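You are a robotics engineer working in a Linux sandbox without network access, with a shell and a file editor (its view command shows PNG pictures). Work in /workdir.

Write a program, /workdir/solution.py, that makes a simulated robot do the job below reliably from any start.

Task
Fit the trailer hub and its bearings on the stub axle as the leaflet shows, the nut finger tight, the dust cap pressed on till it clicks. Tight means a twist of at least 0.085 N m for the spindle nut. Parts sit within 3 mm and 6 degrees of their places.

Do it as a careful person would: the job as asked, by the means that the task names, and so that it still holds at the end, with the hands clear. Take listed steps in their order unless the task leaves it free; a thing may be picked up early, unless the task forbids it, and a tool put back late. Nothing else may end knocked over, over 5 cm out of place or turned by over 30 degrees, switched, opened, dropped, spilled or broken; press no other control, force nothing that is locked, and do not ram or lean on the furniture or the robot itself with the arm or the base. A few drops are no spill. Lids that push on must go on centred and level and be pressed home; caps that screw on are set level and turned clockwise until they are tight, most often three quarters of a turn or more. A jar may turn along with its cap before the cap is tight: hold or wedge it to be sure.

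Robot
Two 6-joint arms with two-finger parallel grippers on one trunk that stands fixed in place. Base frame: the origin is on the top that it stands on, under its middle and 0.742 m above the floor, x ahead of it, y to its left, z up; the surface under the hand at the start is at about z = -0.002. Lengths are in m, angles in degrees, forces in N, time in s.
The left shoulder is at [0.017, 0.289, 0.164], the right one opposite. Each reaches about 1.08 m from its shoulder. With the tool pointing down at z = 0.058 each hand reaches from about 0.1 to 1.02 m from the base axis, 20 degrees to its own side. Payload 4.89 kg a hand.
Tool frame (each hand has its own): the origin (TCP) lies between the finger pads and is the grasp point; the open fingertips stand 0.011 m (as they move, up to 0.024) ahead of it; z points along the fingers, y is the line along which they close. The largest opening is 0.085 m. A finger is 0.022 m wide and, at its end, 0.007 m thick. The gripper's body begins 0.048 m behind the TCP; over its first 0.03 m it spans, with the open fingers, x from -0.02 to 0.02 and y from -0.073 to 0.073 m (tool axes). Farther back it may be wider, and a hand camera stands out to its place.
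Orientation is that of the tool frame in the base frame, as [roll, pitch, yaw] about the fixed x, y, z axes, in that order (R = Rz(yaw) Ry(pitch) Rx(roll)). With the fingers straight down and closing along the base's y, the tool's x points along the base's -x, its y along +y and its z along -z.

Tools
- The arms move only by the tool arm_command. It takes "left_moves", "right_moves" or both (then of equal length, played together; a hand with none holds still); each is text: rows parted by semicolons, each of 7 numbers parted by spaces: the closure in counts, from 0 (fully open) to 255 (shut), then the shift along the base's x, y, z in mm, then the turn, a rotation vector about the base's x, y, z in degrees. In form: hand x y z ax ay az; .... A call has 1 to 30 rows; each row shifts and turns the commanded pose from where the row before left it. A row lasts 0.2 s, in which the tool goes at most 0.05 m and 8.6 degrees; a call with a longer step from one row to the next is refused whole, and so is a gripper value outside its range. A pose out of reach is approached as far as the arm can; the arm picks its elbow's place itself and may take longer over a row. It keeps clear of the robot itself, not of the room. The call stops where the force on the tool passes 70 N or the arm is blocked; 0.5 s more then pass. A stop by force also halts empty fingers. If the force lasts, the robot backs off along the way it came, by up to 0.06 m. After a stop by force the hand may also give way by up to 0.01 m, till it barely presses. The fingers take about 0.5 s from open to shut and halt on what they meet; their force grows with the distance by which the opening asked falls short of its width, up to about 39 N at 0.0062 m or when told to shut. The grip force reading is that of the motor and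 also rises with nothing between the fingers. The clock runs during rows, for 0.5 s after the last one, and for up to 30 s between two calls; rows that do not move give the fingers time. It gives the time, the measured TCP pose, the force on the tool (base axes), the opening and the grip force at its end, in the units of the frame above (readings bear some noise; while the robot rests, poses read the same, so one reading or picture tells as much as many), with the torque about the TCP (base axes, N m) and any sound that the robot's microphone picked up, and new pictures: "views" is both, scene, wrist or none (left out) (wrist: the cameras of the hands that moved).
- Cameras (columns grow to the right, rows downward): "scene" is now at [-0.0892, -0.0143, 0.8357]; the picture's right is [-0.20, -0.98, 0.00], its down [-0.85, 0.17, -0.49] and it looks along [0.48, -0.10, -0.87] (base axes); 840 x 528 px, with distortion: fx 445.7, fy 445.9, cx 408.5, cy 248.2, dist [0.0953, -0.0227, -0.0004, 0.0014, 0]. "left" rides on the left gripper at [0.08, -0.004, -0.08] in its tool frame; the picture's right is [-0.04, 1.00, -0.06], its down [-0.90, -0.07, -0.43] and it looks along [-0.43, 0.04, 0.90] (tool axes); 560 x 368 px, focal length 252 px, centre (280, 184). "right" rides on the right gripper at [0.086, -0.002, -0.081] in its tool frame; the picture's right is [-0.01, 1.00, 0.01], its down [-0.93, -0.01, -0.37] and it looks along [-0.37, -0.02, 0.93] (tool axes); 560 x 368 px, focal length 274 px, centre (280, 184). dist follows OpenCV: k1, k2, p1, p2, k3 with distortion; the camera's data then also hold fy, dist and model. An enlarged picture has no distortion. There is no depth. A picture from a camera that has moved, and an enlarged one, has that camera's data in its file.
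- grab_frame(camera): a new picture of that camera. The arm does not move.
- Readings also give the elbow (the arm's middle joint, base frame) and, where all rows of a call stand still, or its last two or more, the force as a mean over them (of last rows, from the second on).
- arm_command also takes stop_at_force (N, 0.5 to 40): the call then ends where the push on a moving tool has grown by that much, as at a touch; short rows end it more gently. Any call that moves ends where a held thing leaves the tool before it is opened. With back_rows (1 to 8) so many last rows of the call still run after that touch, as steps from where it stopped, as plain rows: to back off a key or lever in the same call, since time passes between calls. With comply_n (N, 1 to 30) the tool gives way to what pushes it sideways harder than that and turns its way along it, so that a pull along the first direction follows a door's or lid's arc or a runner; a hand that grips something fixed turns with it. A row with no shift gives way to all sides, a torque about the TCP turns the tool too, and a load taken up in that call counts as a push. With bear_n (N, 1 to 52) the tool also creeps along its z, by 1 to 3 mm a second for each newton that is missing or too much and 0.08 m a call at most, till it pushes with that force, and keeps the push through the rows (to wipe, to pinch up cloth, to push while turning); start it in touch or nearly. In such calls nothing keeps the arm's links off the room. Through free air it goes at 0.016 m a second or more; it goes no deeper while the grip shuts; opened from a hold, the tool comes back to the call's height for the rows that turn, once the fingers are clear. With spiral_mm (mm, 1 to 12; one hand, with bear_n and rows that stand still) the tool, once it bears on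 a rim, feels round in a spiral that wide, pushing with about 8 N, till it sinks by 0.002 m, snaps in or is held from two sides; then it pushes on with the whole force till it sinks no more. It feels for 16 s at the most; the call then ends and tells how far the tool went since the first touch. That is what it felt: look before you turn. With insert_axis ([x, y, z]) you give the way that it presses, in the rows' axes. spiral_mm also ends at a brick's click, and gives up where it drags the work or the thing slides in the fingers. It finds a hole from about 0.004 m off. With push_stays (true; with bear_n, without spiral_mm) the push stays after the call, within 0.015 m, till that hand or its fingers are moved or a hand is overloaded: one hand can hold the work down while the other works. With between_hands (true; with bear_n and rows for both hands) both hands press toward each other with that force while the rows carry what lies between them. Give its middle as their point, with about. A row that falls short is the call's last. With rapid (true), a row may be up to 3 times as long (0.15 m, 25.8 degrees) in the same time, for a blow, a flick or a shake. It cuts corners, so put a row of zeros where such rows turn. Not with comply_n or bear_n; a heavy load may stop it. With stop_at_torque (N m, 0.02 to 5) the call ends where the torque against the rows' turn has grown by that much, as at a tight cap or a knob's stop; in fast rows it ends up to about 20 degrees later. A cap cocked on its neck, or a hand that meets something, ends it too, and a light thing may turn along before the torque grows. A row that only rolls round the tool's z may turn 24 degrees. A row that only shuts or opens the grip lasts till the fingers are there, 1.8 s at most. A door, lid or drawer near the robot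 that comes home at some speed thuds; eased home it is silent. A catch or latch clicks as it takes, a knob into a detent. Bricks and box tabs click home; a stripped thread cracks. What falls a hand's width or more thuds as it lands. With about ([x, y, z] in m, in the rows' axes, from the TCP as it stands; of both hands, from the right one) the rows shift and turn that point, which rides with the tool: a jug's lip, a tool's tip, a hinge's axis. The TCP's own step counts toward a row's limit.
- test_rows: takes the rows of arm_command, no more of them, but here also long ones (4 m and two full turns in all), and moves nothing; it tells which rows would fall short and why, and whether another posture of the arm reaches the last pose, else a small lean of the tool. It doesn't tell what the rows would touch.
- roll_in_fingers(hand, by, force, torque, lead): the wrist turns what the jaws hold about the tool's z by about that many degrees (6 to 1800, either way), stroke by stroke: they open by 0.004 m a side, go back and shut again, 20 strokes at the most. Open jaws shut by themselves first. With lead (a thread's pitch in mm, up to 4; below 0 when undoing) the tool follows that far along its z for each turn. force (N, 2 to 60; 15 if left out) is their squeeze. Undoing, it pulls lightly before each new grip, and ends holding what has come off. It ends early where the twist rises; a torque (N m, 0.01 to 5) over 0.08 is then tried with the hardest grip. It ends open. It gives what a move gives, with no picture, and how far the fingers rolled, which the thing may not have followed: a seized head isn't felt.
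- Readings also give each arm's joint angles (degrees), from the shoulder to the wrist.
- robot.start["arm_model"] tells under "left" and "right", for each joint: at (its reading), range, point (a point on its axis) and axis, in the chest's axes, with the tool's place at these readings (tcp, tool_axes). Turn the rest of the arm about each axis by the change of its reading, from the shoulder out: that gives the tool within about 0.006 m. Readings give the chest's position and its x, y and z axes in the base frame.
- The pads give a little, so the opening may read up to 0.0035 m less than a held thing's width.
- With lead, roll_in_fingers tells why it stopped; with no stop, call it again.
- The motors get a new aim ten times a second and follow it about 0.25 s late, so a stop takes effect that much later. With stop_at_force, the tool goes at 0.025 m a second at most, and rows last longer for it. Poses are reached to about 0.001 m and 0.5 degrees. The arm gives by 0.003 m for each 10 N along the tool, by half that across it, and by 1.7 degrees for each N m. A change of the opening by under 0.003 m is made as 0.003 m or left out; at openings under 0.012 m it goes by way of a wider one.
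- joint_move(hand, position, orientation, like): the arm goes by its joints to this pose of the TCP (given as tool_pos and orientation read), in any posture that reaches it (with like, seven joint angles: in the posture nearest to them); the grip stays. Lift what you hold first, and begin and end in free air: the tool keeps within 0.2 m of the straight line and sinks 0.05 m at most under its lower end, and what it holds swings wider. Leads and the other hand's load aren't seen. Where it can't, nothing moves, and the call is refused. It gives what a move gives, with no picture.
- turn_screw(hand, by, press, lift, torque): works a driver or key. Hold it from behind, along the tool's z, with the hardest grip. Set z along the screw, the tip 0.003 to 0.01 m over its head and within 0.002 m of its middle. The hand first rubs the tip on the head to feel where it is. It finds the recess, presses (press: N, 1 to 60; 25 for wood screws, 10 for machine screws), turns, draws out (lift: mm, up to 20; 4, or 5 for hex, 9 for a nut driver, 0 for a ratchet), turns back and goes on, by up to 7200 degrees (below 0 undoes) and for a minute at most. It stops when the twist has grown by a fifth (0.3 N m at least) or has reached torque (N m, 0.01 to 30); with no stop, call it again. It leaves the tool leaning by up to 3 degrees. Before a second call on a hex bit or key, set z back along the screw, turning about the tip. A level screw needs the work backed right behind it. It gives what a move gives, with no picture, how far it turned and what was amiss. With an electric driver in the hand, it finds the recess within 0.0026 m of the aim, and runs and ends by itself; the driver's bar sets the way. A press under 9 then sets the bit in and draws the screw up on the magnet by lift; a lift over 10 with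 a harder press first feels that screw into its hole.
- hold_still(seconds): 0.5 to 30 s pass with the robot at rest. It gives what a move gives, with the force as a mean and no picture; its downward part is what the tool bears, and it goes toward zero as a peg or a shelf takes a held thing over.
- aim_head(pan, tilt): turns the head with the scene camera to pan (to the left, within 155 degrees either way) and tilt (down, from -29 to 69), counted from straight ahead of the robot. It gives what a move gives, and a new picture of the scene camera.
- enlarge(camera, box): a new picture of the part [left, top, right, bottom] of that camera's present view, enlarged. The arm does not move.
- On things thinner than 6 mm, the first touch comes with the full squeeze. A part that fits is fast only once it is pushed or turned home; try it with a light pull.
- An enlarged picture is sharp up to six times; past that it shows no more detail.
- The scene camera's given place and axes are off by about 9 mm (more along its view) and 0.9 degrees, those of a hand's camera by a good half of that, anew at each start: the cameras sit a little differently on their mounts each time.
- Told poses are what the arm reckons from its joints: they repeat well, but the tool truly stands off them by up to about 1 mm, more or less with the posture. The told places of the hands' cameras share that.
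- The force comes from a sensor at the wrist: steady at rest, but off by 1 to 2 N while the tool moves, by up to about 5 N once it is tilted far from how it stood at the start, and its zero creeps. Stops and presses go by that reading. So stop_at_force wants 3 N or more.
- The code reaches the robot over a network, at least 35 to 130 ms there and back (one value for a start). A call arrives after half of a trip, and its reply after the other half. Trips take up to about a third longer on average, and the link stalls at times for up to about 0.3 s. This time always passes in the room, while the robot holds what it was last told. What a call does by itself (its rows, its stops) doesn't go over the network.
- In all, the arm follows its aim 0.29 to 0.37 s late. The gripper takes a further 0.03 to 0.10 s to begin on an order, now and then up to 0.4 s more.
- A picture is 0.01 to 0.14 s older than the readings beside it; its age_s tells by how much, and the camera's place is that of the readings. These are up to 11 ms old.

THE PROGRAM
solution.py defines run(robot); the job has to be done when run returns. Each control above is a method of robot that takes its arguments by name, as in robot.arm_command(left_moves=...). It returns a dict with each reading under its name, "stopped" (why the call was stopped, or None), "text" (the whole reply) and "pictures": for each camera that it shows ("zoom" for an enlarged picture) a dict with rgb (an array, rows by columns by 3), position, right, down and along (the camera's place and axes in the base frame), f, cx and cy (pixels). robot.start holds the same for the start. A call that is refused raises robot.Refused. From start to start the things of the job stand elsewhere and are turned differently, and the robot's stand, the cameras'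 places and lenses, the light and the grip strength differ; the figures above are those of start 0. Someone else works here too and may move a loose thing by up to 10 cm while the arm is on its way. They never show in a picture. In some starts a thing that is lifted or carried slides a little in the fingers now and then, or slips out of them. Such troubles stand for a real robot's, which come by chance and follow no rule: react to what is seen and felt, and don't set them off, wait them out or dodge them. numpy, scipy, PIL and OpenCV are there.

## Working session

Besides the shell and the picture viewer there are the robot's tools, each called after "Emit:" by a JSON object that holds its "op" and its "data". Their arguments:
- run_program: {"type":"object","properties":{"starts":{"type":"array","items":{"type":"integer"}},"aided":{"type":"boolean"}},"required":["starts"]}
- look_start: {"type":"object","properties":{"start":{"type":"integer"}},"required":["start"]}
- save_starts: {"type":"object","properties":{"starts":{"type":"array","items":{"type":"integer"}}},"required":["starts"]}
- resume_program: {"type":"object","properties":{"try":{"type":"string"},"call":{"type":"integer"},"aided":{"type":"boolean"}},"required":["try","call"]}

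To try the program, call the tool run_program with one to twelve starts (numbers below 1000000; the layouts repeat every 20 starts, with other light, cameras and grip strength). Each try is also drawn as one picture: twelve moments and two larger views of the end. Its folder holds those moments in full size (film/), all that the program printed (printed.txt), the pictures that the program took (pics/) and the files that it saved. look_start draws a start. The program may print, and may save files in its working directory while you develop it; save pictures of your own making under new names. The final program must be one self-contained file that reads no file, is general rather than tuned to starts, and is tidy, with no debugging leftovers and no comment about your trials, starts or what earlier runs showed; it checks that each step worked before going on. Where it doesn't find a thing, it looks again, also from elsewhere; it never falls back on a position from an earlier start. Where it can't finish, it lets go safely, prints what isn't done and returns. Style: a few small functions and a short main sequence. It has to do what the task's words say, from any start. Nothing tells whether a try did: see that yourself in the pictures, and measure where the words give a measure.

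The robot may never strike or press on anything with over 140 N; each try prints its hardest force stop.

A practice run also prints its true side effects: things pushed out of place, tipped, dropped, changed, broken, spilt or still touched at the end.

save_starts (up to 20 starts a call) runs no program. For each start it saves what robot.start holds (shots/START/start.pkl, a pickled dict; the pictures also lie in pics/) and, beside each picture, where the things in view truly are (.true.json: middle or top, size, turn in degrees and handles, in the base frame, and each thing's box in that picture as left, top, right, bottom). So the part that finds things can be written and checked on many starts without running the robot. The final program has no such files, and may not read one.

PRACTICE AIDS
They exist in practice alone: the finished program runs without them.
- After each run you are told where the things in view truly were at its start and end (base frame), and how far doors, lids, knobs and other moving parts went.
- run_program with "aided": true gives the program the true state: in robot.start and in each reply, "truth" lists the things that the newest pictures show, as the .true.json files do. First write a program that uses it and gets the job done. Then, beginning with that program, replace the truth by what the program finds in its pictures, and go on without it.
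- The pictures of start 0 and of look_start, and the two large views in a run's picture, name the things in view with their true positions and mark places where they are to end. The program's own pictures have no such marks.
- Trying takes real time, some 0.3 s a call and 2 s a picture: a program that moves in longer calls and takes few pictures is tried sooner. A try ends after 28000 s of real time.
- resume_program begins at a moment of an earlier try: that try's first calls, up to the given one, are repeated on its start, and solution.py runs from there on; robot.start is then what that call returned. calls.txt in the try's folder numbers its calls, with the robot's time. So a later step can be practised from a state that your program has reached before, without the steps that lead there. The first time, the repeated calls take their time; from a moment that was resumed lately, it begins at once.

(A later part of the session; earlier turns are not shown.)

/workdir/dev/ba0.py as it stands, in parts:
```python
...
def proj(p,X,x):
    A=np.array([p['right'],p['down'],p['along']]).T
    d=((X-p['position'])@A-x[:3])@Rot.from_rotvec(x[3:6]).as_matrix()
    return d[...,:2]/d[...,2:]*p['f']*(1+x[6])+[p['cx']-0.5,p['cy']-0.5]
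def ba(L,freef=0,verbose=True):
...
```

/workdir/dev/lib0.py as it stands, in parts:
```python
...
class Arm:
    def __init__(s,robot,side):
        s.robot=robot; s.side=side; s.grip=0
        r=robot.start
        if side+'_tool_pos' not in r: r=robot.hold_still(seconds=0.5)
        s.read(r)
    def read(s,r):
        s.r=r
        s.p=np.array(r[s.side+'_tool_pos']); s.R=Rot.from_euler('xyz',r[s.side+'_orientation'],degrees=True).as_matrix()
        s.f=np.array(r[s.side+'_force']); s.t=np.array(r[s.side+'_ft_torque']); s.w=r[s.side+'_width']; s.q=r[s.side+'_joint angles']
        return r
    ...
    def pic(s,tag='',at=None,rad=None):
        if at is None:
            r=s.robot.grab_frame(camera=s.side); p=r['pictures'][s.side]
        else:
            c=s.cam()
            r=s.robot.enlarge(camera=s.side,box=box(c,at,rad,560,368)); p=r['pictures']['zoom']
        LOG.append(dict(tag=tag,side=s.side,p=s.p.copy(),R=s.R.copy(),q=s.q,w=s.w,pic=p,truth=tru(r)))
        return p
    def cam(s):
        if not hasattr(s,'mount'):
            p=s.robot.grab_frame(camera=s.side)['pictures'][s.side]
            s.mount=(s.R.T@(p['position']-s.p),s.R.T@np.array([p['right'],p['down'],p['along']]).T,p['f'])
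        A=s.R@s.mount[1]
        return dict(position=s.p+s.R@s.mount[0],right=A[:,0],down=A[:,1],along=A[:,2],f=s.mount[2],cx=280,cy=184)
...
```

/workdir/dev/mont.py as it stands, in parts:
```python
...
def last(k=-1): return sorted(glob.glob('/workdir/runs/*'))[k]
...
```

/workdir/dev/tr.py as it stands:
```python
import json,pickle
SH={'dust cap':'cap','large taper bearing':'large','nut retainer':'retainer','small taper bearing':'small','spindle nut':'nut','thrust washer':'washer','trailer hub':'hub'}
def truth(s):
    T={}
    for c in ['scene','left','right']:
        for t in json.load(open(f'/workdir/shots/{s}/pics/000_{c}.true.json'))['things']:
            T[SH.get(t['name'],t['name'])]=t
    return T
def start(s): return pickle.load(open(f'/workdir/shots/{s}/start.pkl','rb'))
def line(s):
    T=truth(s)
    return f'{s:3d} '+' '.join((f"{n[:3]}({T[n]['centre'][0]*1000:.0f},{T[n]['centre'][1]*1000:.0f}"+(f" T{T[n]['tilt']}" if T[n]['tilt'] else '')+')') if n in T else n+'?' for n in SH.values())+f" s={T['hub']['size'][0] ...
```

View /workdir/dev/a.png

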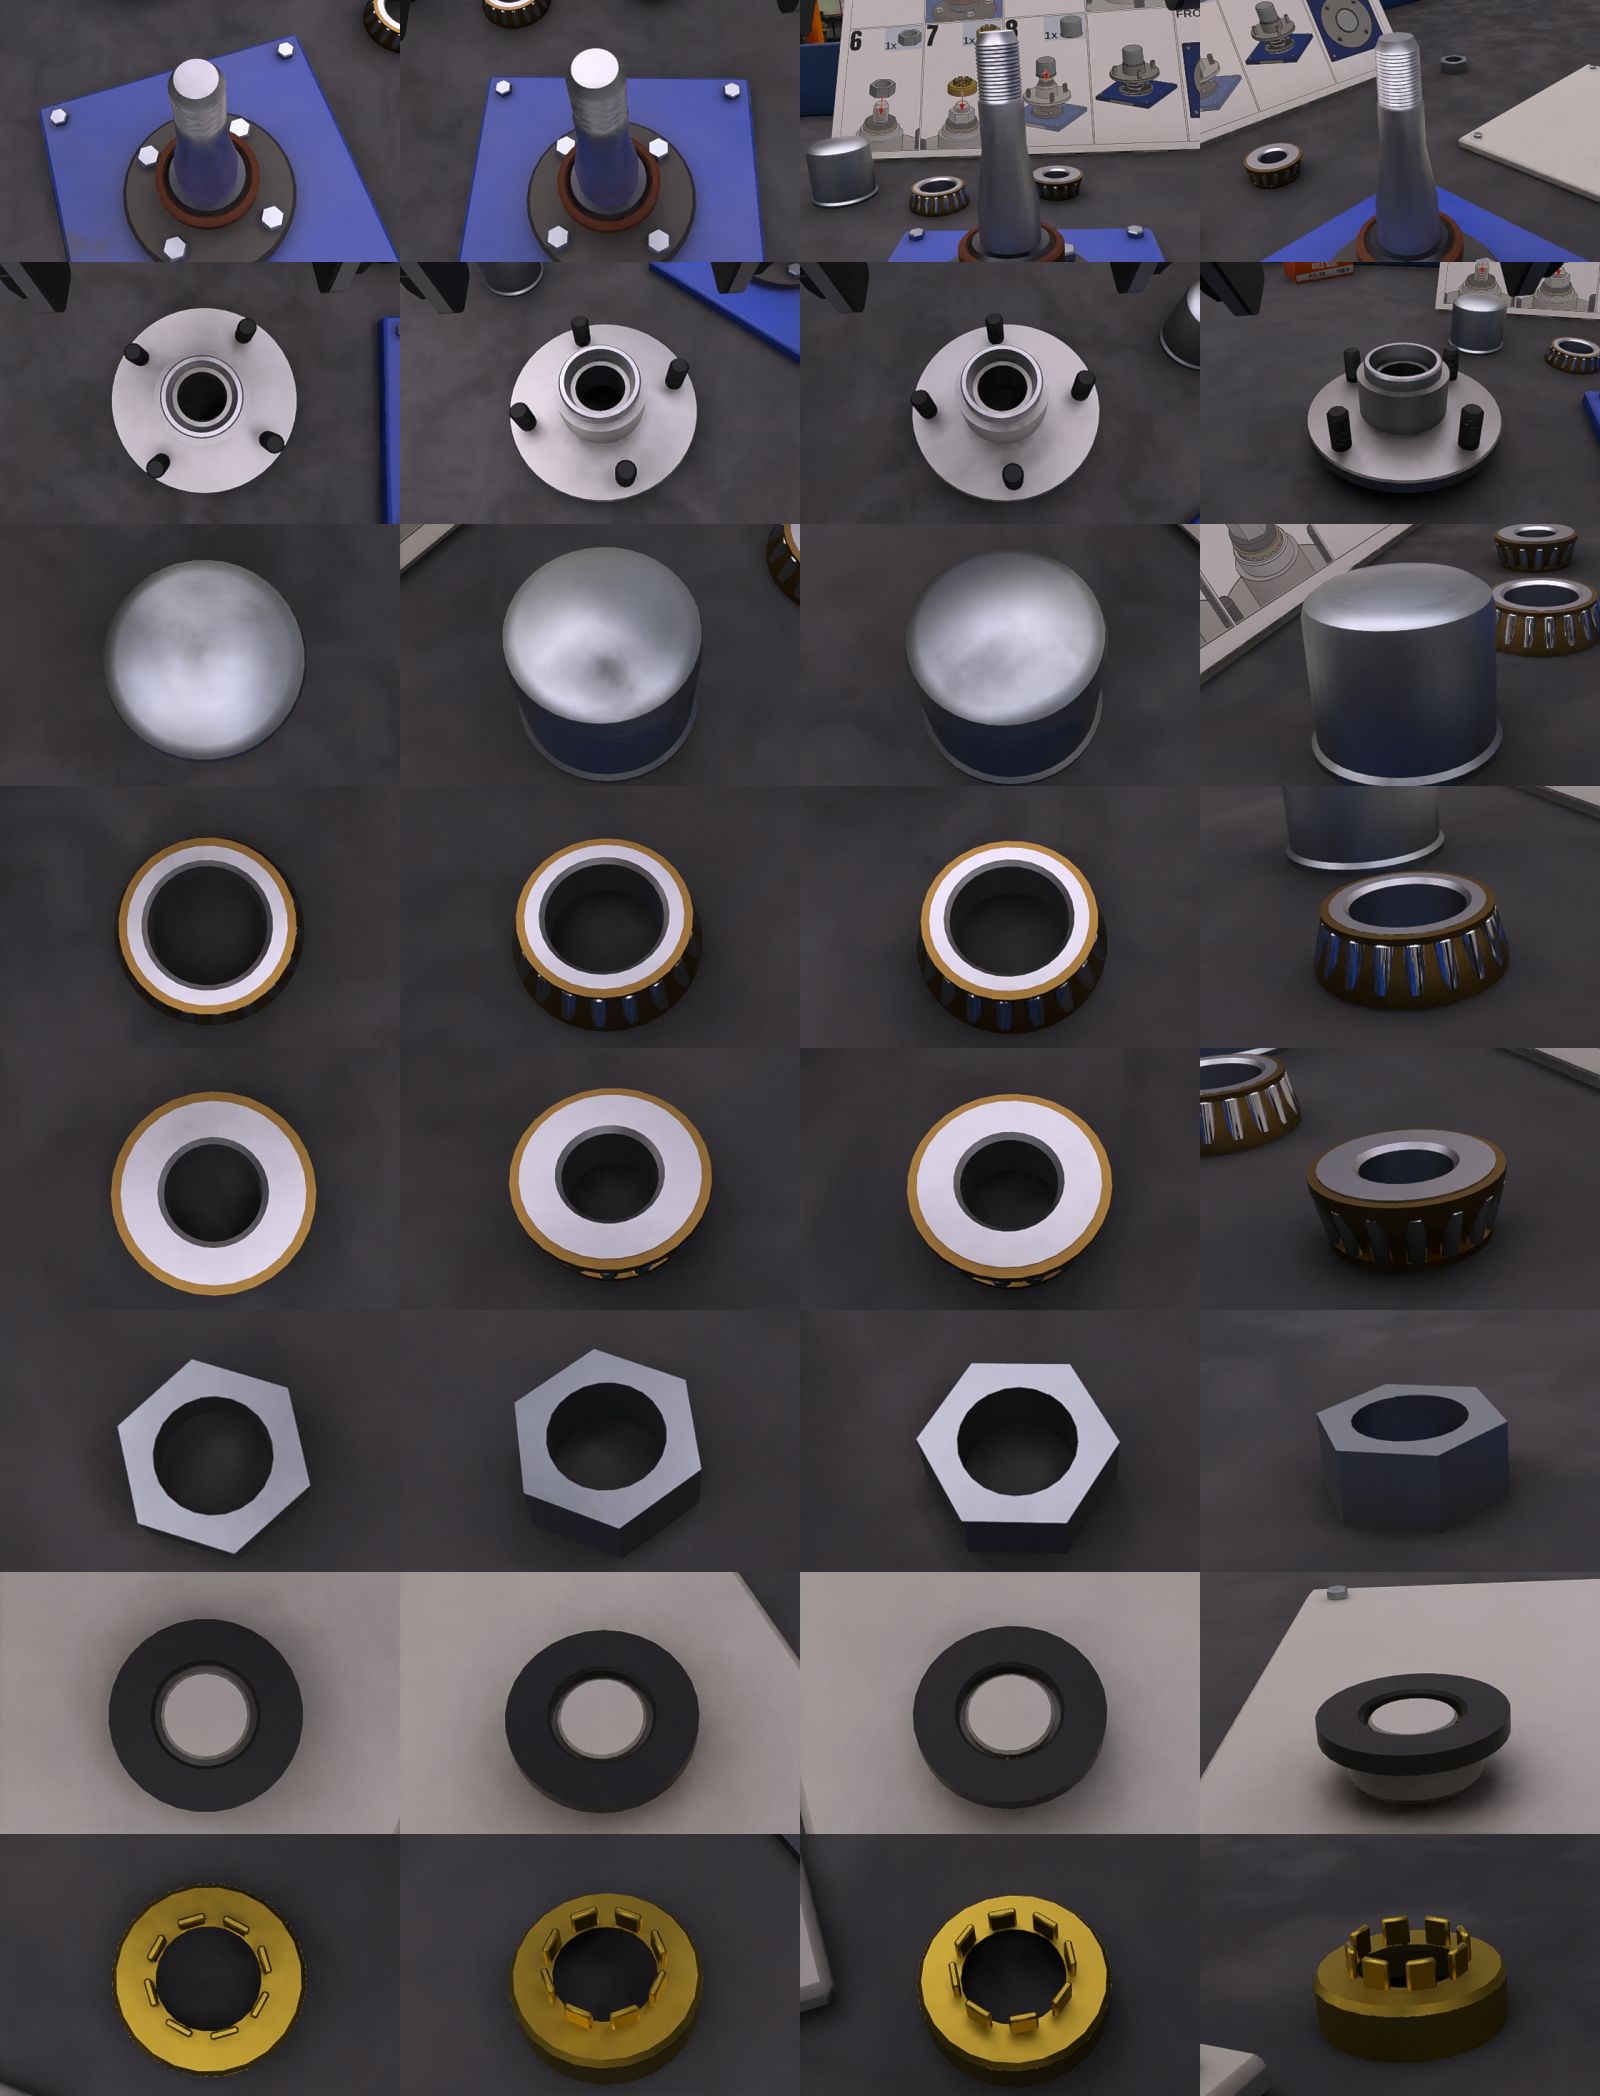

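```bash
cd /workdir/dev && cat > prof.py <<'EOF'
import pickle,glob,numpy as np,cv2
from scipy.spatial.transform import Rotation as Rot
from scipy.optimize import minimize
from scipy.ndimage import map_coordinates, maximum_filter
from ba0 import ba,proj
L=pickle.load(open(glob.glob('../runs/008*')[0]+'/log.pkl','rb'))
x,X=ba(L,verbose=False)
th=np.linspace(0,2*np.pi,72,endpoint=False)
def prep(p):
    im=cv2.GaussianBlur(np.sqrt(p['rgb'].astype(np.float32)),(0,0),1.2)
    p['gx']=cv2.Sobel(im,-1,1,0)/8; p['gy']=cv2.Sobel(im,-1,0,1)/8
def score(ps,c,r,z,cap=0.3):
    r=np.atleast_1d(r)[:,None]
    P=np.stack([c[0]+r*np.cos(th),c[1]+r*np.sin(th),z+0*r*th],-1)/1000
    s=0
    for p in ps:
        u=proj(p,P,x).astype(np.float32); t=np.roll(u,1,1)-np.roll(u,-1,1); t/=np.linalg.norm(t,axis=2,keepdims=True)
        gx=cv2.remap(p['gx'],u[...,0],u[...,1],1); gy=cv2.remap(p['gy'],u[...,0],u[...,1],1)
        g=np.linalg.norm(gx*t[...,1:]-gy*t[...,:1],axis=2)-np.linalg.norm(gx*t[...,:1]+gy*t[...,1:],axis=2)
        g=np.maximum(g,0)
        s=s+(g/(g+cap)).mean(1)
    return s/len(ps)
init={'hub':((371,231),20,54,66,60),'cap':((515,174),25,38,30,50),'large':((484,91),14.5,14,26,20),'small':((494,1),10.5,14,24,20),'nut':((508,-245),9,11,20,16),'washer':((281,-139),18.5,20,22,26),'retainer':((208,-330),10,8,22,20),'spindle':((338.8,35.7),7,132.5,45,140)}
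ims=[]
for n,(c,r,z,R,Z) in init.items():
    ps=[l['pic'] for l in L if l['tag']==n]
    for p in ps: prep(p)
    best=max((minimize(lambda v:-score(ps,v[:2],v[2],v[3])[0],np.array([*c,r,z])+np.random.randn(4)*0.6,method='Powell') for _ in range(6)),key=lambda r:-r.fun-10*(abs(r.x[0]-c[0])>3))
    c=best.x[:2]
    rs=np.arange(4,R,0.1); zs=np.arange(-4,Z,0.1 if Z<100 else 0.2)
    S=np.array([score(ps,c,rs,z) for z in zs])
    pk=np.argwhere((S==maximum_filter(S,(13,7)))&(S>0.13))
    pk=sorted(pk,key=lambda k:-S[tuple(k)])[:12]
    print(n,best.x.round(2),[(round(float(rs[j]),1),round(float(zs[i]+2),1),round(float(S[i,j]),2)) for i,j in pk])
EOF
python3 prof.py
```

```text
hub [371.74 230.8   20.15  53.86] [(20.1, 55.8, 0.86), (22.4, 55.8, 0.83), (22.5, 54.9, 0.83), (14.4, 45.8, 0.81), (14.5, 46.9, 0.81), (61.1, 21.0, 0.81), (14.9, 48.7, 0.73), (21.0, 52.8, 0.72), (23.3, 56.4, 0.7), (18.0, 43.4, 0.7), (23.5, 48.2, 0.69), (23.7, 55.3, 0.69)]
cap [515.77 173.64  24.49  41.32] [(24.5, 43.3, 0.69), (22.8, 45.4, 0.42), (23.1, 42.7, 0.42), (21.7, 45.7, 0.41), (27.1, 2.5, 0.38), (25.6, 4.2, 0.37), (22.2, 44.1, 0.36), (23.1, 38.6, 0.35), (25.5, 39.4, 0.31), (26.6, -0.3, 0.3), (27.4, 5.3, 0.3), (25.1, 1.0, 0.3)]
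large [484.74  90.48  14.88  13.96] [(14.9, 15.9, 0.83), (18.3, 15.9, 0.82), (20.2, 15.6, 0.8), (13.7, 14.8, 0.77), (14.8, 14.1, 0.54), (23.3, 0.7, 0.54), (20.6, 12.0, 0.47), (15.3, 11.6, 0.47), (18.8, 12.4, 0.46), (15.4, 2.5, 0.39), (21.2, -0.9, 0.37), (13.6, 1.6, 0.36)]
small [494.     0.04  10.93  13.77] [(18.2, 15.8, 0.85), (10.9, 15.8, 0.84), (20.2, 15.1, 0.82), (9.7, 14.7, 0.79), (20.5, 11.9, 0.5), (11.1, 11.8, 0.44), (18.8, 10.7, 0.41), (18.0, 19.1, 0.4), (9.2, 19.4, 0.38), (19.5, 19.8, 0.32), (17.2, 0.1, 0.31), (18.2, 2.6, 0.28)]
nut [ 507.99 -246.02    9.27   11.25] [(9.3, 13.2, 0.85), (13.9, 13.3, 0.43), (14.6, 11.2, 0.27), (14.6, 2.8, 0.22), (14.6, 15.7, 0.21), (9.3, -0.2, 0.21), (15.8, 0.7, 0.19), (15.0, 0.0, 0.19), (6.7, 6.5, 0.19), (10.6, 4.8, 0.18), (5.7, 4.2, 0.18), (8.8, 5.6, 0.18)]
washer [ 281.7  -139.72   18.45   19.96] [(7.9, 21.0, 0.81), (8.5, 20.7, 0.79), (18.4, 21.9, 0.78), (10.4, 22.0, 0.62), (9.7, 21.3, 0.62), (9.6, 19.8, 0.53), (18.7, 18.3, 0.49), (18.7, 19.3, 0.47), (9.8, 17.4, 0.45), (9.7, 23.5, 0.44), (9.8, 25.8, 0.38), (8.4, 16.6, 0.37)]
retainer [ 207.35 -330.22   10.34    8.84] [(10.3, 10.9, 0.51), (17.3, 11.6, 0.47), (9.4, 16.6, 0.45), (10.6, 16.8, 0.45), (17.8, 9.9, 0.44), (9.2, 11.5, 0.42), (9.5, 15.3, 0.4), (9.6, 13.5, 0.39), (9.1, 19.0, 0.39), (10.8, 8.3, 0.35), (10.9, 6.2, 0.32), (17.6, 0.8, 0.31)]
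spindle [338.8   35.73   6.81 133.07] [(6.8, 135.0, 0.84), (17.0, 45.0, 0.6), (20.0, 44.2, 0.53), (23.4, 42.8, 0.51), (9.0, 130.8, 0.5), (41.7, 20.6, 0.45), (18.2, 50.0, 0.43), (39.8, 22.4, 0.41), (18.0, 40.0, 0.41), (9.0, 108.4, 0.39), (7.2, 128.4, 0.34), (13.7, 45.6, 0.34)]
```

```bash
cd /workdir/dev && cat > top0.py <<'EOF'
from tr import *
import numpy as np,cv2
from scipy.spatial.transform import Rotation as Rot
np.set_printoptions(precision=3,suppress=True,linewidth=160)
M=[];S=[]
ims=[]
for s in range(40):
    d=start(s)
    for h in ('left','right'):
        p=d['pictures'][h]; R=Rot.from_euler('xyz',d[h+'_orientation'],degrees=True).as_matrix()
        M.append([*(R.T@(p['position']-d[h+'_tool_pos'])),*(R.T@p['along']),p['f'],'dist' in p,*p['rgb'].shape[:2]])
    p=d['pictures']['scene']; S.append([*p['position'],p['f'],p['cx'],p['cy'],*p.get('dist',[0]*5),*p['rgb'].shape[:2]])
    if p.get('model')!='radial': print(s,p.get('model'),p.get('dist'),p['f'])
    xs=np.arange(0.8,-0.1,-0.003); ys=np.arange(0.7,-0.55,-0.003)
    G=np.stack([*np.meshgrid(xs,ys,indexing='ij'),np.zeros((len(xs),len(ys)))],-1)
    A=np.array([p['right'],p['down'],p['along']])
    u,_=cv2.projectPoints(((G-p['position'])@A.T).reshape(-1,3),np.zeros(3),np.zeros(3),np.array([[p['f'],0,p['cx']],[0,p.get('fy',p['f']),p['cy']],[0,0,1]]),np.array(p.get('dist',[0.]*5)))
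    u=u.reshape(*G.shape[:2],2).astype(np.float32)
    im=cv2.remap(p['rgb'],u[...,0],u[...,1],1)[:,:,::-1].copy(); cv2.putText(im,str(s),(5,25),0,0.8,(0,255,255),2); ims.append(im)
M=np.array(M);S=np.array(S)
print(M.min(0),M.max(0),sep='\n');print(S.min(0),S.max(0),sep='\n')
cv2.imwrite('a.png',np.vstack([np.hstack(ims[20+i:24+i]) for i in range(0,20,4)]))
EOF
python3 top0.py
```

```text
[  0.074  -0.007  -0.082  -0.506  -0.067   0.862 244.7     0.    368.    560.   ]
[  0.087   0.006  -0.074  -0.351   0.067   0.936 308.1     0.    368.    560.   ]
[ -0.114  -0.022   0.826 313.8   403.3   248.2     0.021  -0.033  -0.002  -0.002   0.    528.    840.   ]
[ -0.082   0.047   0.845 449.7   445.2   279.8     0.099   0.009   0.003   0.003   0.    528.    840.   ]
```

View /workdir/dev/a.png

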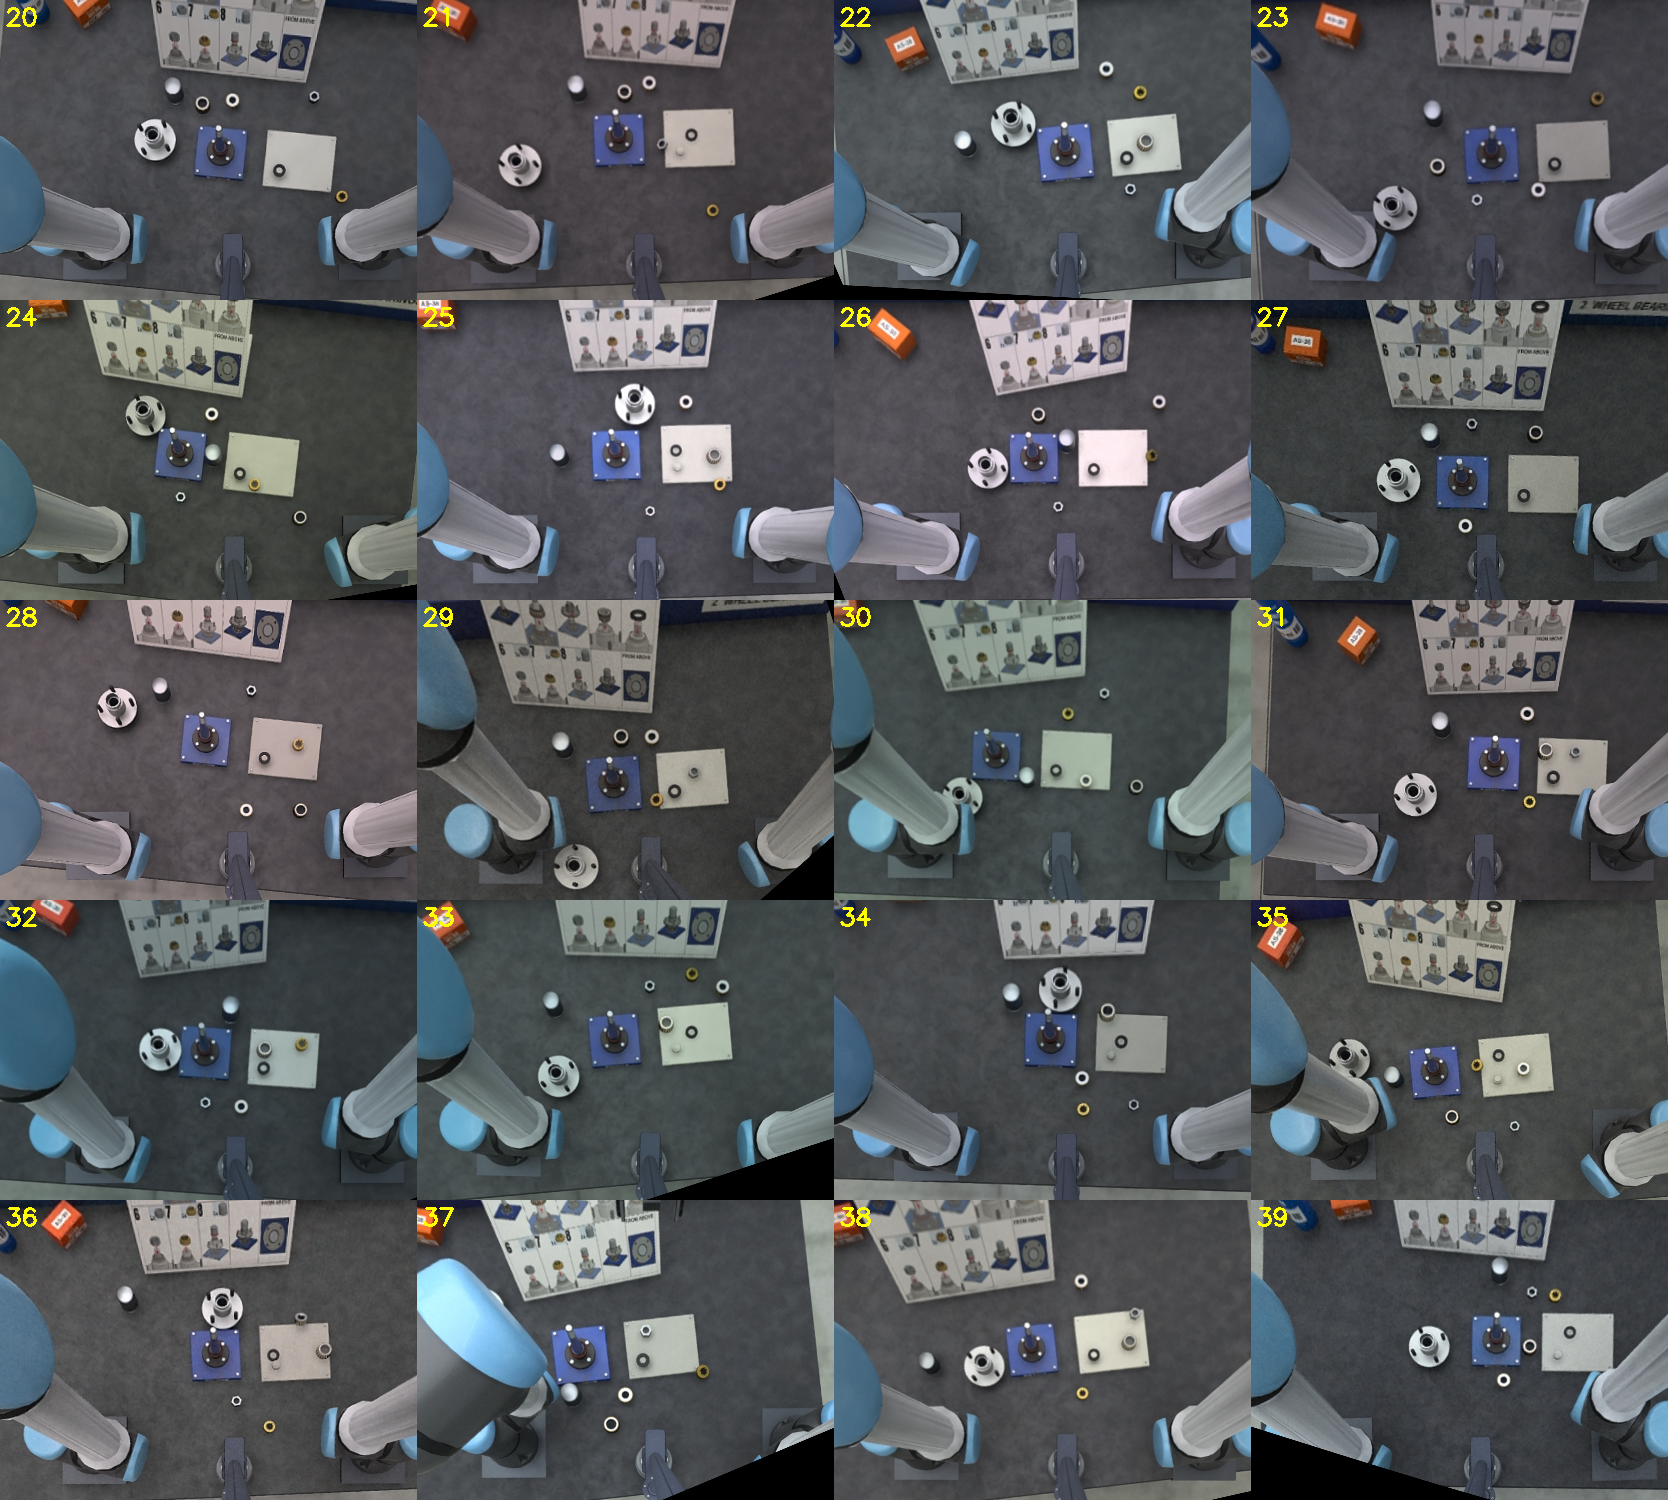

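```bash
mkdir -p /workdir/dev/src && cd /workdir/dev/src && cat > a_geometry.py <<'EOF'
"""Fits a trailer hub on its stub axle: large bearing, hub, small bearing, washer, nut, retainer, cap.

Things are found by fitting the edges of their shapes to enlarged pictures. The stub axle serves as
the target against which the cameras' mounts are corrected, and gives the size of the whole kit.
"""
from functools import cached_property

import cv2
import numpy as np
from scipy import ndimage
from scipy.optimize import least_squares
from scipy.spatial.transform import Rotation

MM = 0.001
UP = np.array([0.0, 0.0, 1.0])


class Trouble(Exception):
    """A step did not work; it may be tried again."""


# ---------------------------------------------------------------- geometry

def turn(vector):
    """Rotation matrix of a rotation vector in degrees."""
    return Rotation.from_rotvec(np.array(vector, float), degrees=True).as_matrix()


def turn_of(matrix):
    return Rotation.from_matrix(matrix).as_rotvec(degrees=True)


def lean_of(axis):
    """Rotation vector that tips the vertical onto axis."""
    side = np.cross(UP, axis) + [1e-12, 0, 0]
    return side / norm(side) * np.degrees(np.arctan2(norm(side), axis[2]))


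def norm(vectors):
    return np.linalg.norm(vectors, axis=-1)


def wrap(angle, period=360):
    return (angle + period / 2) % period - period / 2


def circle(radius, z=0.0, count=48, start=0.0):
    angles = np.radians(start + np.arange(count) * 360 / count)
    return np.column_stack([radius * np.cos(angles), radius * np.sin(angles), np.full(count, z)])


class Pose:
    """A position p with axes R."""

    def __init__(self, p=(0, 0, 0), R=np.eye(3)):
        self.p, self.R = np.array(p, float), R

    def __matmul__(self, other):
        return Pose(self.place(other.p), self.R @ other.R)

    def place(self, points):
        return np.asarray(points) @ self.R.T + self.p

    def inverse(self):
        return Pose(-self.p @ self.R, self.R.T)

    def shifted(self, by):
        return Pose(self.p + by, self.R)

    def at_height(self, z):
        return Pose([*self.p[:2], z], self.R)

    @property
    def axis(self):
        return self.R[:, 2]

    @property
    def tilt(self):
        return norm(lean_of(self.axis))

    @property
    def yaw(self):
        level = turn(-lean_of(self.axis)) @ self.R
        return np.degrees(np.arctan2(level[1, 0], level[0, 0]))


OVER = Pose(R=np.diag([-1.0, 1.0, -1.0]))


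def upright(p, yaw=0.0, lean=(0, 0, 0)):
    return Pose(p, turn(lean) @ turn(UP * yaw))


def downward(p, yaw=0.0, lean=(0, 0, 0)):
    """Tool pose with the fingers pointing down."""
    return upright(p, yaw, lean) @ OVER


EOF
cat > b_shapes.py <<'EOF'
# ---------------------------------------------------------------- shapes

# Half sections as (radius, height) in mm at nominal size, the way up in which they are fitted.
SECTIONS = {
    "large bearing": [(13.7, 1.2), (14.9, 0), (21.2, 0), (23.2, 0.4), (20.2, 15.6), (18.3, 16), (14.9, 16),
                      (13.7, 14.8)],
    "hub": [(23, 0), (28, 0), (28, 13), (62, 13), (62, 20), (61.1, 21), (27, 21), (27, 47), (23, 48), (23, 55.4),
            (22.4, 56), (20.1, 56), (17.5, 46), (14.4, 46), (14.4, 12), (20.5, 12)],
    "small bearing": [(9.7, 1.2), (10.9, 0), (15.2, 0), (17.2, 0.4), (20.2, 15.5), (18.2, 16), (10.9, 16),
                      (9.7, 14.8)],
    "washer": [(9.7, 0.6), (18.5, 0), (18.5, 4), (9.7, 3.4)],
    "nut": [(9.3, 0), (13.5, 0), (13.5, 13), (9.3, 13)],
    "retainer": [(16.2, 0), (17.9, 0), (17.9, 10.4), (17.2, 11.1), (10.3, 11.1), (10.3, 10), (16.2, 10)],
    "cap": [(0, 44), (23, 42), (23, 0), (26.6, 0), (26.6, 1), (24.5, 2), (24.5, 43.3), (0, 46)],
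    "axle": [(0, 12), (42, 12), (41.7, 21), (17, 22), (17, 37), (23.4, 37), (23.4, 43), (20, 44.2), (17, 45),
             (13.5, 45), (13.5, 62), (9.5, 88), (9, 131), (6.8, 135), (0, 135)],
    "tip": [(0, 134), (6.8, 135), (0, 135)],
}
AXLE_HEIGHT = 135 * MM
PLATE_SIZE = np.array([150, 150, 12]) * MM
AXLE_BOLTS = np.vstack([circle(90.4, 16.3, 4, 45), circle(33.1, 27, 4, 45)]) * MM


class Shape:
    """A turned or hexagonal body, with sample points along its edges."""

    CELL = 0.25 * MM

    def __init__(self, name, scale=1.0):
        self.name, self.scale = name, scale
        self.section = np.array(SECTIONS[name]) * MM * scale
        self.radius, self.height = self.section.max(0)
        loops = [circle(r, z, start=3.75) for r, z in self.section if r > 0]
        if name == "nut":
            stretch = 1 / np.cos(np.radians(wrap(3.75 + 7.5 * np.arange(48) + 30, 60)))
            for loop in loops[1:3]:
                loop[:, :2] *= stretch[:, None]
        if name == "axle":
            loops += [(bolt + circle(4.7 * MM, count=12)) * scale for bolt in AXLE_BOLTS]
            rim = circle(1, 1, 160, 1)
            rim[:, :2] /= 2 * abs(rim[:, :2]).max(1, keepdims=True)
            loops.append(rim * PLATE_SIZE * scale)
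        self.points = np.vstack(loops)
        self.tangents = np.vstack([np.roll(loop, -1, 0) - np.roll(loop, 1, 0) for loop in loops])
        corners = np.round(self.section / self.CELL).astype(np.int32) + [0, 2]
        solid = cv2.fillPoly(np.zeros(corners.max(0)[::-1] + 3, np.uint8), [corners], 1)
        self.solid = cv2.erode(solid, np.ones((3, 3), np.uint8)).astype(bool)

    def middle(self, pose):
        return pose.place(UP * self.height / 2)

    def posed(self, middle, R):
        return Pose(middle - R[:, 2] * self.height / 2, R)

    def visible(self, pose, eye):
        """Which edge points the body itself does not hide from eye."""
        rays = pose.inverse().place(eye) - self.points
        steps = np.geomspace(0.8 * MM, self.height + self.radius, 24)
        probes = self.points[:, None] + (rays / norm(rays)[:, None])[:, None] * steps[:, None]
        rows = np.clip(np.round(probes[..., 2] / self.CELL + 2), 0, len(self.solid) - 1).astype(int)
        columns = np.minimum(np.round(norm(probes[..., :2]) / self.CELL), self.solid.shape[1] - 1).astype(int)
        return ~self.solid[rows, columns].any(1)


EOF
cat > c_vision.py <<'EOF'
# ---------------------------------------------------------------- pictures

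def correction(values):
    """Pose from a shift in mm and a turn in degrees."""
    return Pose(values[:3] * MM, turn(values[3:6]))


class View:
    """A picture together with the pose of its camera."""

    def __init__(self, picture, fix=Pose()):
        self.rgb, self.f = picture["rgb"], picture["f"]
        self.centre = np.array([picture["cx"], picture["cy"]]) - 0.5
        self.size = np.array(self.rgb.shape[1::-1])
        self.told = Pose(picture["position"], np.column_stack([picture[k] for k in ("right", "down", "along")]))
        self.pose = self.told @ fix
        self.hidden = lambda points: np.zeros(len(points), bool)
        self.responses = {}

    def project(self, points, pose=None):
        local = (pose or self.pose).inverse().place(points)
        return local[..., :2] / np.maximum(local[..., 2:], 1e-3) * self.f + self.centre

    def on_plane(self, pixel, z):
        ray = self.pose.R @ [*(pixel - self.centre), self.f]
        return self.pose.p + ray * (z - self.pose.p[2]) / ray[2]

    def pixel_size(self, point):
        return max((point - self.pose.p) @ self.pose.axis, 0.02) / self.f

    def shows(self, pixels):
        return np.all((pixels > 2) & (pixels < self.size - 3), axis=-1)

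    def colours(self, points):
        return sample(self.smooth, self.project(points)) ** 2

    @cached_property
    def smooth(self):
        return cv2.GaussianBlur(np.sqrt(self.rgb.astype(np.float32)), (0, 0), 1.0)

    @cached_property
    def slopes(self):
        return slopes(self.smooth)

    def response(self, shrink):
        """Per direction (eight in a half turn), how clearly the shrunken picture has an edge there."""
        if shrink not in self.responses:
            small = cv2.resize(self.smooth, None, fx=1 / shrink, fy=1 / shrink, interpolation=cv2.INTER_AREA)
            across, down, grain = slopes(small)
            xx, xy, yy = (across * across).sum(2), (across * down).sum(2), (down * down).sum(2)
            maps = [np.maximum((xx - yy) * np.cos(a) + 2 * xy * np.sin(a), 0) / (xx + yy + (5 * grain) ** 2)
                    for a in np.arange(8) * np.pi / 4]
            self.responses[shrink] = [m.astype(np.float32) for m in maps]
        return self.responses[shrink]

    def outline(self, shape, pose):
        """The edge points in sight, their pixels and their normals in the picture."""
        points = pose.place(shape.points)
        pixels = self.project(points)
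        along = self.project(pose.place(shape.points + 0.01 * shape.tangents)) - pixels
        seen = shape.visible(pose, self.pose.p) & self.shows(pixels) & ~self.hidden(points)
        normals = along[:, ::-1] * [1, -1] / (norm(along)[:, None] + 1e-12)
        return points[seen], pixels[seen], normals[seen]


def sample(image, pixels):
    grid = np.asarray(pixels, np.float32)
    flat = grid.reshape(-1, grid.shape[-2], 2)
    values = cv2.remap(image, flat, None, cv2.INTER_LINEAR, borderMode=cv2.BORDER_CONSTANT)
    return values.reshape(grid.shape[:-1] + image.shape[2:])


def slopes(image):
    """Colour gradients across and down, and their usual size where there is no edge."""
    across, down = cv2.Sobel(image, -1, 1, 0) / 8, cv2.Sobel(image, -1, 0, 1) / 8
    grain = np.percentile(np.sqrt((across[::3, ::3] ** 2 + down[::3, ::3] ** 2).sum(2)), 40)
    return across, down, max(grain, 0.012)


def nearest_edges(view, pixels, normals, spread):
    """For each pixel, the distance along its normal to the edges near it, and how sure that is."""
    steps = np.arange(-np.ceil(2.5 * spread) - 1, np.ceil(2.5 * spread) + 2)
    lines = pixels[:, None] + normals[:, None] * steps[:, None]
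    across, down, grain = view.slopes
    gx, gy = sample(across, lines), sample(down, lines)
    nx, ny = normals[:, None, :1], normals[:, None, 1:]
    strength, askew = norm(gx * nx + gy * ny), norm(gx * ny - gy * nx)[:, 1:-1]
    before, peak, after = strength[:, :-2], strength[:, 1:-1], strength[:, 2:]
    offsets = steps[1:-1] + np.clip(0.5 * (after - before) / np.maximum(2 * peak - before - after, 1e-6), -1, 1)
    weights = (peak >= before) * (peak > after) * peak ** 2 / (peak ** 2 + (3 * askew) ** 2 + (3 * grain) ** 2)
    weights = weights ** 2 * np.exp(-0.5 * (offsets / spread) ** 2)
    return (weights * offsets).sum(1) / (weights.sum(1) + 1e-9), weights.max(1)


def fit_pose(shape, pose, views, spreads=(1.6, 1.2, 0.9, 0.7, 0.5, 0.4, 0.3, 0.25, 0.25), rise=5.0, tip=5.0):
    """Draws pose onto the edges in the views. Returns it with the share of its edges that were found.

    spreads (mm) are the search widths of the rounds; rise (mm) and tip (degrees) say how readily the
    height and the tilt give way.
    """
    stiffness = np.diag(1 / np.array([5 * MM, 5 * MM, rise * MM, *np.radians([tip, tip, 5])]) ** 2)
    found = []
    for spread in spreads:
        normal, pull, found = stiffness.copy(), np.zeros(6), []
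        middle = shape.middle(pose)
        for view in views:
            points, pixels, normals = view.outline(shape, pose)
            if len(points) < 12:
                return pose, 0.0
            width = max(spread * MM / view.pixel_size(middle), 0.9)
            offsets, sure = nearest_edges(view, pixels, normals, width)
            local = view.pose.inverse().place(points)
            gain = np.column_stack([normals, -(normals * local[:, :2]).sum(1) / local[:, 2]])
            gain = gain * view.f / local[:, 2:] @ view.pose.R.T
            jacobian = np.hstack([gain, np.cross(points - middle, gain)])
            normal += jacobian.T * sure @ jacobian / width ** 2
            pull += jacobian.T * sure @ offsets / width ** 2
            found.append(sure.mean())
        step = np.linalg.solve(normal, pull)
        pose = shape.posed(middle + step[:3], turn(np.degrees(step[3:])) @ pose.R)
    return pose, float(np.mean(found))


def slide(shape, pose, view, reach, grain=0.8 * MM):
    """Slides pose level, by up to reach, to where its outline suits the picture best: (score, pose)."""
    middle = shape.middle(pose)
    shrink = max(1, round(grain / view.pixel_size(middle)))
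    maps = view.response(shrink)
    _, pixels, normals = view.outline(shape, pose)
    if len(pixels) < 12:
        return 0.0, pose
    every = len(pixels) // 150 + 1
    cells = np.round((pixels[::every] + 0.5) / shrink - 0.5).astype(int)
    directions = np.round(np.arctan2(normals[::every, 1], normals[::every, 0]) * 8 / np.pi).astype(int) % 8
    span = int(reach / view.pixel_size(middle) / shrink) + 1
    total = np.zeros((2 * span + 1, 2 * span + 1), np.float32)
    for (left, top), direction in zip((cells - span).tolist(), directions.tolist()):
        patch = maps[direction][max(top, 0):top + len(total), max(left, 0):left + len(total)]
        total[max(-top, 0):, max(-left, 0):][:patch.shape[0], :patch.shape[1]] += patch
    _, best, _, at = cv2.minMaxLoc(total)
    target = view.on_plane(view.project(middle) + (np.array(at) - span) * shrink, middle[2])
    return best / len(cells), pose.shifted(target - middle)


def best_fit(shape, guesses, views, reach, keep=4, **freedom):
    """Slides every guess over the last view and fits the most promising ones: (pose, score)."""
    slid = sorted((slide(shape, guess, views[-1], reach) for guess in guesses), key=lambda hit: -hit[0])
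    return max((fit_pose(shape, pose, views, **freedom) for _, pose in slid[:keep]), key=lambda fit: fit[1])


class Camera:
    """Takes enlarged pictures. fix is the correction of its mount; carrier() the pose of what it rides on."""

    def __init__(self, robot, name, carrier=Pose):
        self.robot, self.name, self.carrier, self.fix = robot, name, carrier, Pose()
        self.whole = View(robot.grab_frame(camera=name)["pictures"][name])
        self.mount = carrier().inverse() @ self.whole.told

    def look(self, point=None, radius=None):
        """A picture of what lies within radius of point, or of the whole field of view."""
        size = self.whole.size
        half = middle = size / 2
        if point is not None:
            self.whole.pose = self.carrier() @ self.mount @ self.fix
            half = size * np.clip(radius / self.whole.pixel_size(point) / size[1], 1 / 12, 1 / 2)
            middle = np.clip(self.whole.project(point), half, size - half)
        box = np.round([*(middle - half), *(middle + half)]).astype(int).tolist()
        return View(self.robot.enlarge(camera=self.name, box=box)["pictures"]["zoom"], self.fix)


EOF
cat > d_arm.py <<'EOF'
# ---------------------------------------------------------------- arms

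OPENING = 85.3 * MM
PARK_HEIGHT = 0.34


def fingertip(width):
    """How far the fingertips stand ahead of the TCP at an opening; they swing on links."""
    return np.sqrt((57.5 * MM) ** 2 - (width / 2 - 5.7 * MM) ** 2) - 33 * MM


class Arm:
    """One arm. aim is the pose last commanded, pose the one last measured."""

    def __init__(self, robot, side, reading):
        self.robot, self.side, self.closure = robot, side, 0
        self.inward = 1 if side == "right" else -1
        model = reading["arm_model"][side]
        self.base = (np.array(model["point"][0]) + reading["chest position"]) * [1, 1, 0]
        self.wrist_offset = norm(np.subtract(model["point"][5], model["point"][4]))
        self.note(reading)
        self.aim = self.pose
        self.camera = Camera(robot, side, lambda: self.pose)
        self.tip = None

    def note(self, reply):
        def read(name):
            return np.array(reply[f"{self.side}_{name}"])

        self.pose = Pose(read("tool_pos"), Rotation.from_euler("xyz", read("orientation"), degrees=True).as_matrix())
        self.force, self.torque, self.width = read("force"), read("ft_torque"), float(read("width"))
        return reply

    def heading(self, point):
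        """Direction of the forearm with the tool at point: the middle of the wrist's range of yaw."""
        x, y, _ = point - self.base
        aside = np.arcsin(min(1, self.wrist_offset / np.hypot(x, y)))
        return np.degrees(np.arctan2(y, x) - self.inward * aside)

    def path(self, start, end, step=0.04, swing=False):
        """Poses one row apart, on a straight line or swinging round the arm's base."""
        ends = []
        for pose in (start, end):
            x, y, z = pose.p - self.base
            heading = self.heading(pose.p)
            ends.append([*pose.p, np.hypot(x, y), np.degrees(np.arctan2(y, x)),
                         heading + wrap((pose @ OVER).yaw - heading), *lean_of(-pose.axis)])
        change = np.subtract(ends[1], ends[0])
        arc = np.radians(change[4]) * max(ends[0][3], ends[1][3])
        length = norm([arc, change[2], change[3]] if swing else change[:3])
        count = int(max(length / step, (abs(change[5]) + norm(change[6:])) / 8)) + 1
        return [downward(self.base + turn(UP * v[4]) @ [v[3], 0, v[2]] if swing else v[:3], v[5], v[6:])
                for v in np.linspace(*ends, count + 1)[1:]]

    def rows(self, poses):
        steps = [[*(b.p - a.p) / MM, *turn_of(b.R @ a.R.T)] for a, b in zip([self.aim, *poses], poses)]
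        text = "; ".join(f"{self.closure} " + " ".join(f"{v:.4f}" for v in step) for step in steps)
        return {f"{self.side}_moves": text}

    def can_follow(self, poses):
        """Whether the arm gets through these poses, swinging from one to the next."""
        way = []
        for start, end in zip([self.aim, *poses], poses):
            way += self.path(start, end, swing=True)[::-6][::-1]
        return "fall short" not in self.robot.test_rows(**self.rows(way))["text"]

    def follow(self, poses, **options):
        """Plays poses as rows until something stops them. Returns the last reply."""
        for first in range(0, len(poses), 30):
            batch = poses[first:first + 30]
            reply = self.note(self.robot.arm_command(**self.rows(batch), **options))
            gave_way = reply["stopped"] or "bear_n" in options or "comply_n" in options
            self.aim = self.pose if gave_way else batch[-1]
            if reply["stopped"]:
                break
        return reply

    def move(self, end, step=0.04, rest=0, swing=False, **options):
        return self.follow(self.path(self.aim, end, step, swing) + [end] * rest, **options)

    def jaws(self, width):
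        self.closure = int(np.clip(round(255 * (1 - width / OPENING)), 0, 255))
        return self.follow([self.aim] * 3)

    def park(self):
        """Swings the arm round behind its base, out of the way of the other arm and of the head's view."""
        spot = self.base + turn(UP * -138 * self.inward) @ [0.5, 0, PARK_HEIGHT]
        if norm(self.pose.p - spot) > 0.02:
            self.move(self.aim.at_height(max(self.aim.p[2], PARK_HEIGHT)))
            self.move(downward(spot, self.heading(spot)), swing=True)


EOF
cat > e_bench.py <<'EOF'
# ---------------------------------------------------------------- the bench

MAP_CELL = 2 * MM
MAP_CORNER = np.array([-0.14, -0.62])
MAP_POINTS = MAP_CORNER + np.moveaxis(np.mgrid[:480, :700], 0, -1) * MAP_CELL


def from_above(view, z):
    """The picture laid out on the map at height z, in units of the bench's own colour."""
    colours = view.colours(np.dstack([MAP_POINTS, np.full(MAP_POINTS.shape[:2], z)]))
    return colours / np.median(colours[90:330, 130:530], axis=(0, 1))


def patches(mask, trim):
    """The connected patches of a mask that survive trimming by so many cells."""
    kernel = np.ones((trim, trim), np.uint8)
    labels, count = ndimage.label(cv2.morphologyEx(ndimage.binary_fill_holes(mask).astype(np.uint8), cv2.MORPH_OPEN, kernel))
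    return [labels == k + 1 for k in range(count)]


def rectangle(patch):
    """Middle, sides and yaw (within 45 degrees) of the smallest rectangle round a patch."""
    middle, sides, yaw = cv2.minAreaRect((MAP_POINTS[patch] / MM).astype(np.float32))
    sides = sides if abs(wrap(yaw, 180)) <= 45 else sides[::-1]
    return np.array(middle) * MM, np.array(sides) * MM, wrap(yaw, 90)


def blue_plates(view):
    """Rough poses of the blue squares that may be the axle's plate, the likeliest first."""
    red, green, blue = np.moveaxis(from_above(view, PLATE_SIZE[2]), -1, 0)
    boxes = [rectangle(patch) for patch in patches(blue > 1.35 * np.maximum(red, green) + 0.1, 3)]
    boxes.sort(key=lambda box: norm(box[1] - PLATE_SIZE[:2]))
    return [upright([*middle, 0], yaw) for middle, sides, yaw in boxes if min(sides) > 0.1]


EOF
cat > ../devtools.py <<'EOF'
import pickle, time
np.set_printoptions(precision=4,suppress=True,linewidth=170)
SH={'dust cap':'cap','large taper bearing':'large bearing','nut retainer':'retainer','small taper bearing':'small bearing','spindle nut':'nut','thrust washer':'washer','trailer hub':'hub'}
def tru(r): return {SH.get(t['name'],t['name']):t for t in r.get('truth',[])}
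LOG=[]
def extra(r): return [l for l in r['text'].split('\n') if not l.startswith(('left_','right_','left joints','right joints','chest','head','time_s'))]
class Spy:
    """records every call"""
    def __init__(s,robot): s.r=robot; s.start=robot.start; s.Refused=robot.Refused; s.tag=''; s.truth=tru(robot.start); s.last=robot.start; s.n=0; s.f=open('trace.txt','w')
    def __getattr__(s,name):
        def call(**k):
            r=getattr(s.r,name)(**k); s.truth.update(tru(r)); s.n+=1
            if 'time_s' in r: s.last=r
            for c,p in r.get('pictures',{}).items():
                LOG.append(dict(n=s.n,tag=s.tag,camera=k.get('camera','scene'),file=f'{s.n:03d}_{c}.png',pic={a:b for a,b in p.items() if a!='rgb'},truth=tru(r),reading={a:b for a,b in s.last.items() if a.startswith(('left_','right_'))}))
            side='left' if 'left_moves' in k or k.get('hand')=='left' else 'right' if 'right_moves' in k or k.get('hand')=='right' else getattr(s,'__dict__').get('side','left')
            s.__dict__['side']=side
            o={a:b for a,b in k.items() if not a.endswith('_moves')}
            m=k.get(side+'_moves')
            if m:
                a=np.array([[float(x) for x in row.split()] for row in m.split(';')]); m=f'{side[0]} n{len(a)} g{a[-1,0]:.0f} {np.round(a[:,1:].sum(0),1).tolist()}'
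            st=' '.join(str(r[side+'_'+x]) for x in ('tool_pos','orientation','force','ft_torque','width')) if side+'_tool_pos' in r else ''
            s.f.write(f"{s.n} {r.get('time_s','')} {name} {m or ''} {o or ''} -> {st} {r['stopped'] or ''} {extra(r) if name not in ('enlarge','grab_frame') and extra(r) else ''}\n"); s.f.flush()
            return r
        return call
    def say(s,*a):
        t=' '.join(str(x) for x in a); s.f.write('# '+t+'\n'); s.f.flush()
def save(): pickle.dump(LOG,open('log.pkl','wb'))
EOF
cd .. && cat > main_collect.py <<'EOF'
def run(robot):
    robot=Spy(robot)
    arms=[Arm(robot,s,robot.start) for s in ('left','right')]
    for a in arms: a.park()
    robot.aim_head(pan=5,tilt=64)
    head=Camera(robot,'scene')
    robot.tag='whole'; v=head.look()
    ax=blue_plates(v)[0]
    robot.tag='scene axle'; head.look(ax.p+UP*0.05,0.13)
    robot.tag='tile'
    for x in (0.05,0.28,0.53):
        for y in (-0.22,0.07,0.36): head.look(np.array([x,y,0]),0.17)
    todo=[n for n in SH.values() if n in robot.truth]
    for a in arms:
        h=a.heading(ax.p); robot.tag='axle'
        a.move(downward(ax.p+UP*PARK_HEIGHT,h),swing=True)
        for yaw,pitch in [(0,0),(-80,0),(0,22),(80,0),(0,-22)]:
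            P=downward(ax.p+UP*0.1,h+yaw)@Pose(R=turn([0,pitch,0]))@Pose([0,0,-0.12])
            a.move(P,rest=4); a.camera.look(ax.p+UP*0.04,0.115)
        for n in list(todo):
            c=np.array(robot.truth[n]['centre']); d=norm((c-a.base)[:2])
            if a.side=='left' and not (0.32<d<0.78): continue
            for yaw in (0,30,-30,60,-60):
                y=a.heading(c)+yaw
                way=[a.aim.at_height(0.24),downward([*c[:2],0.24],y),downward(c+UP*0.13,y),downward(c+UP*0.06,y+20)]
                if a.can_follow(way): break
            else: continue
            todo.remove(n); robot.tag=n
            a.move(way[0]); a.move(way[1],swing=True)
            r=max(robot.truth[n]['size'])/2
            a.move(way[2],rest=3); a.camera.look(c,r+0.025)
            a.move(way[3],rest=3); a.camera.look(c,r+0.012)
        a.park()
    print('left over',todo)
    save()
EOF
cat src/*.py devtools.py main_collect.py > ../solution.py
```

```text
(no output)
```

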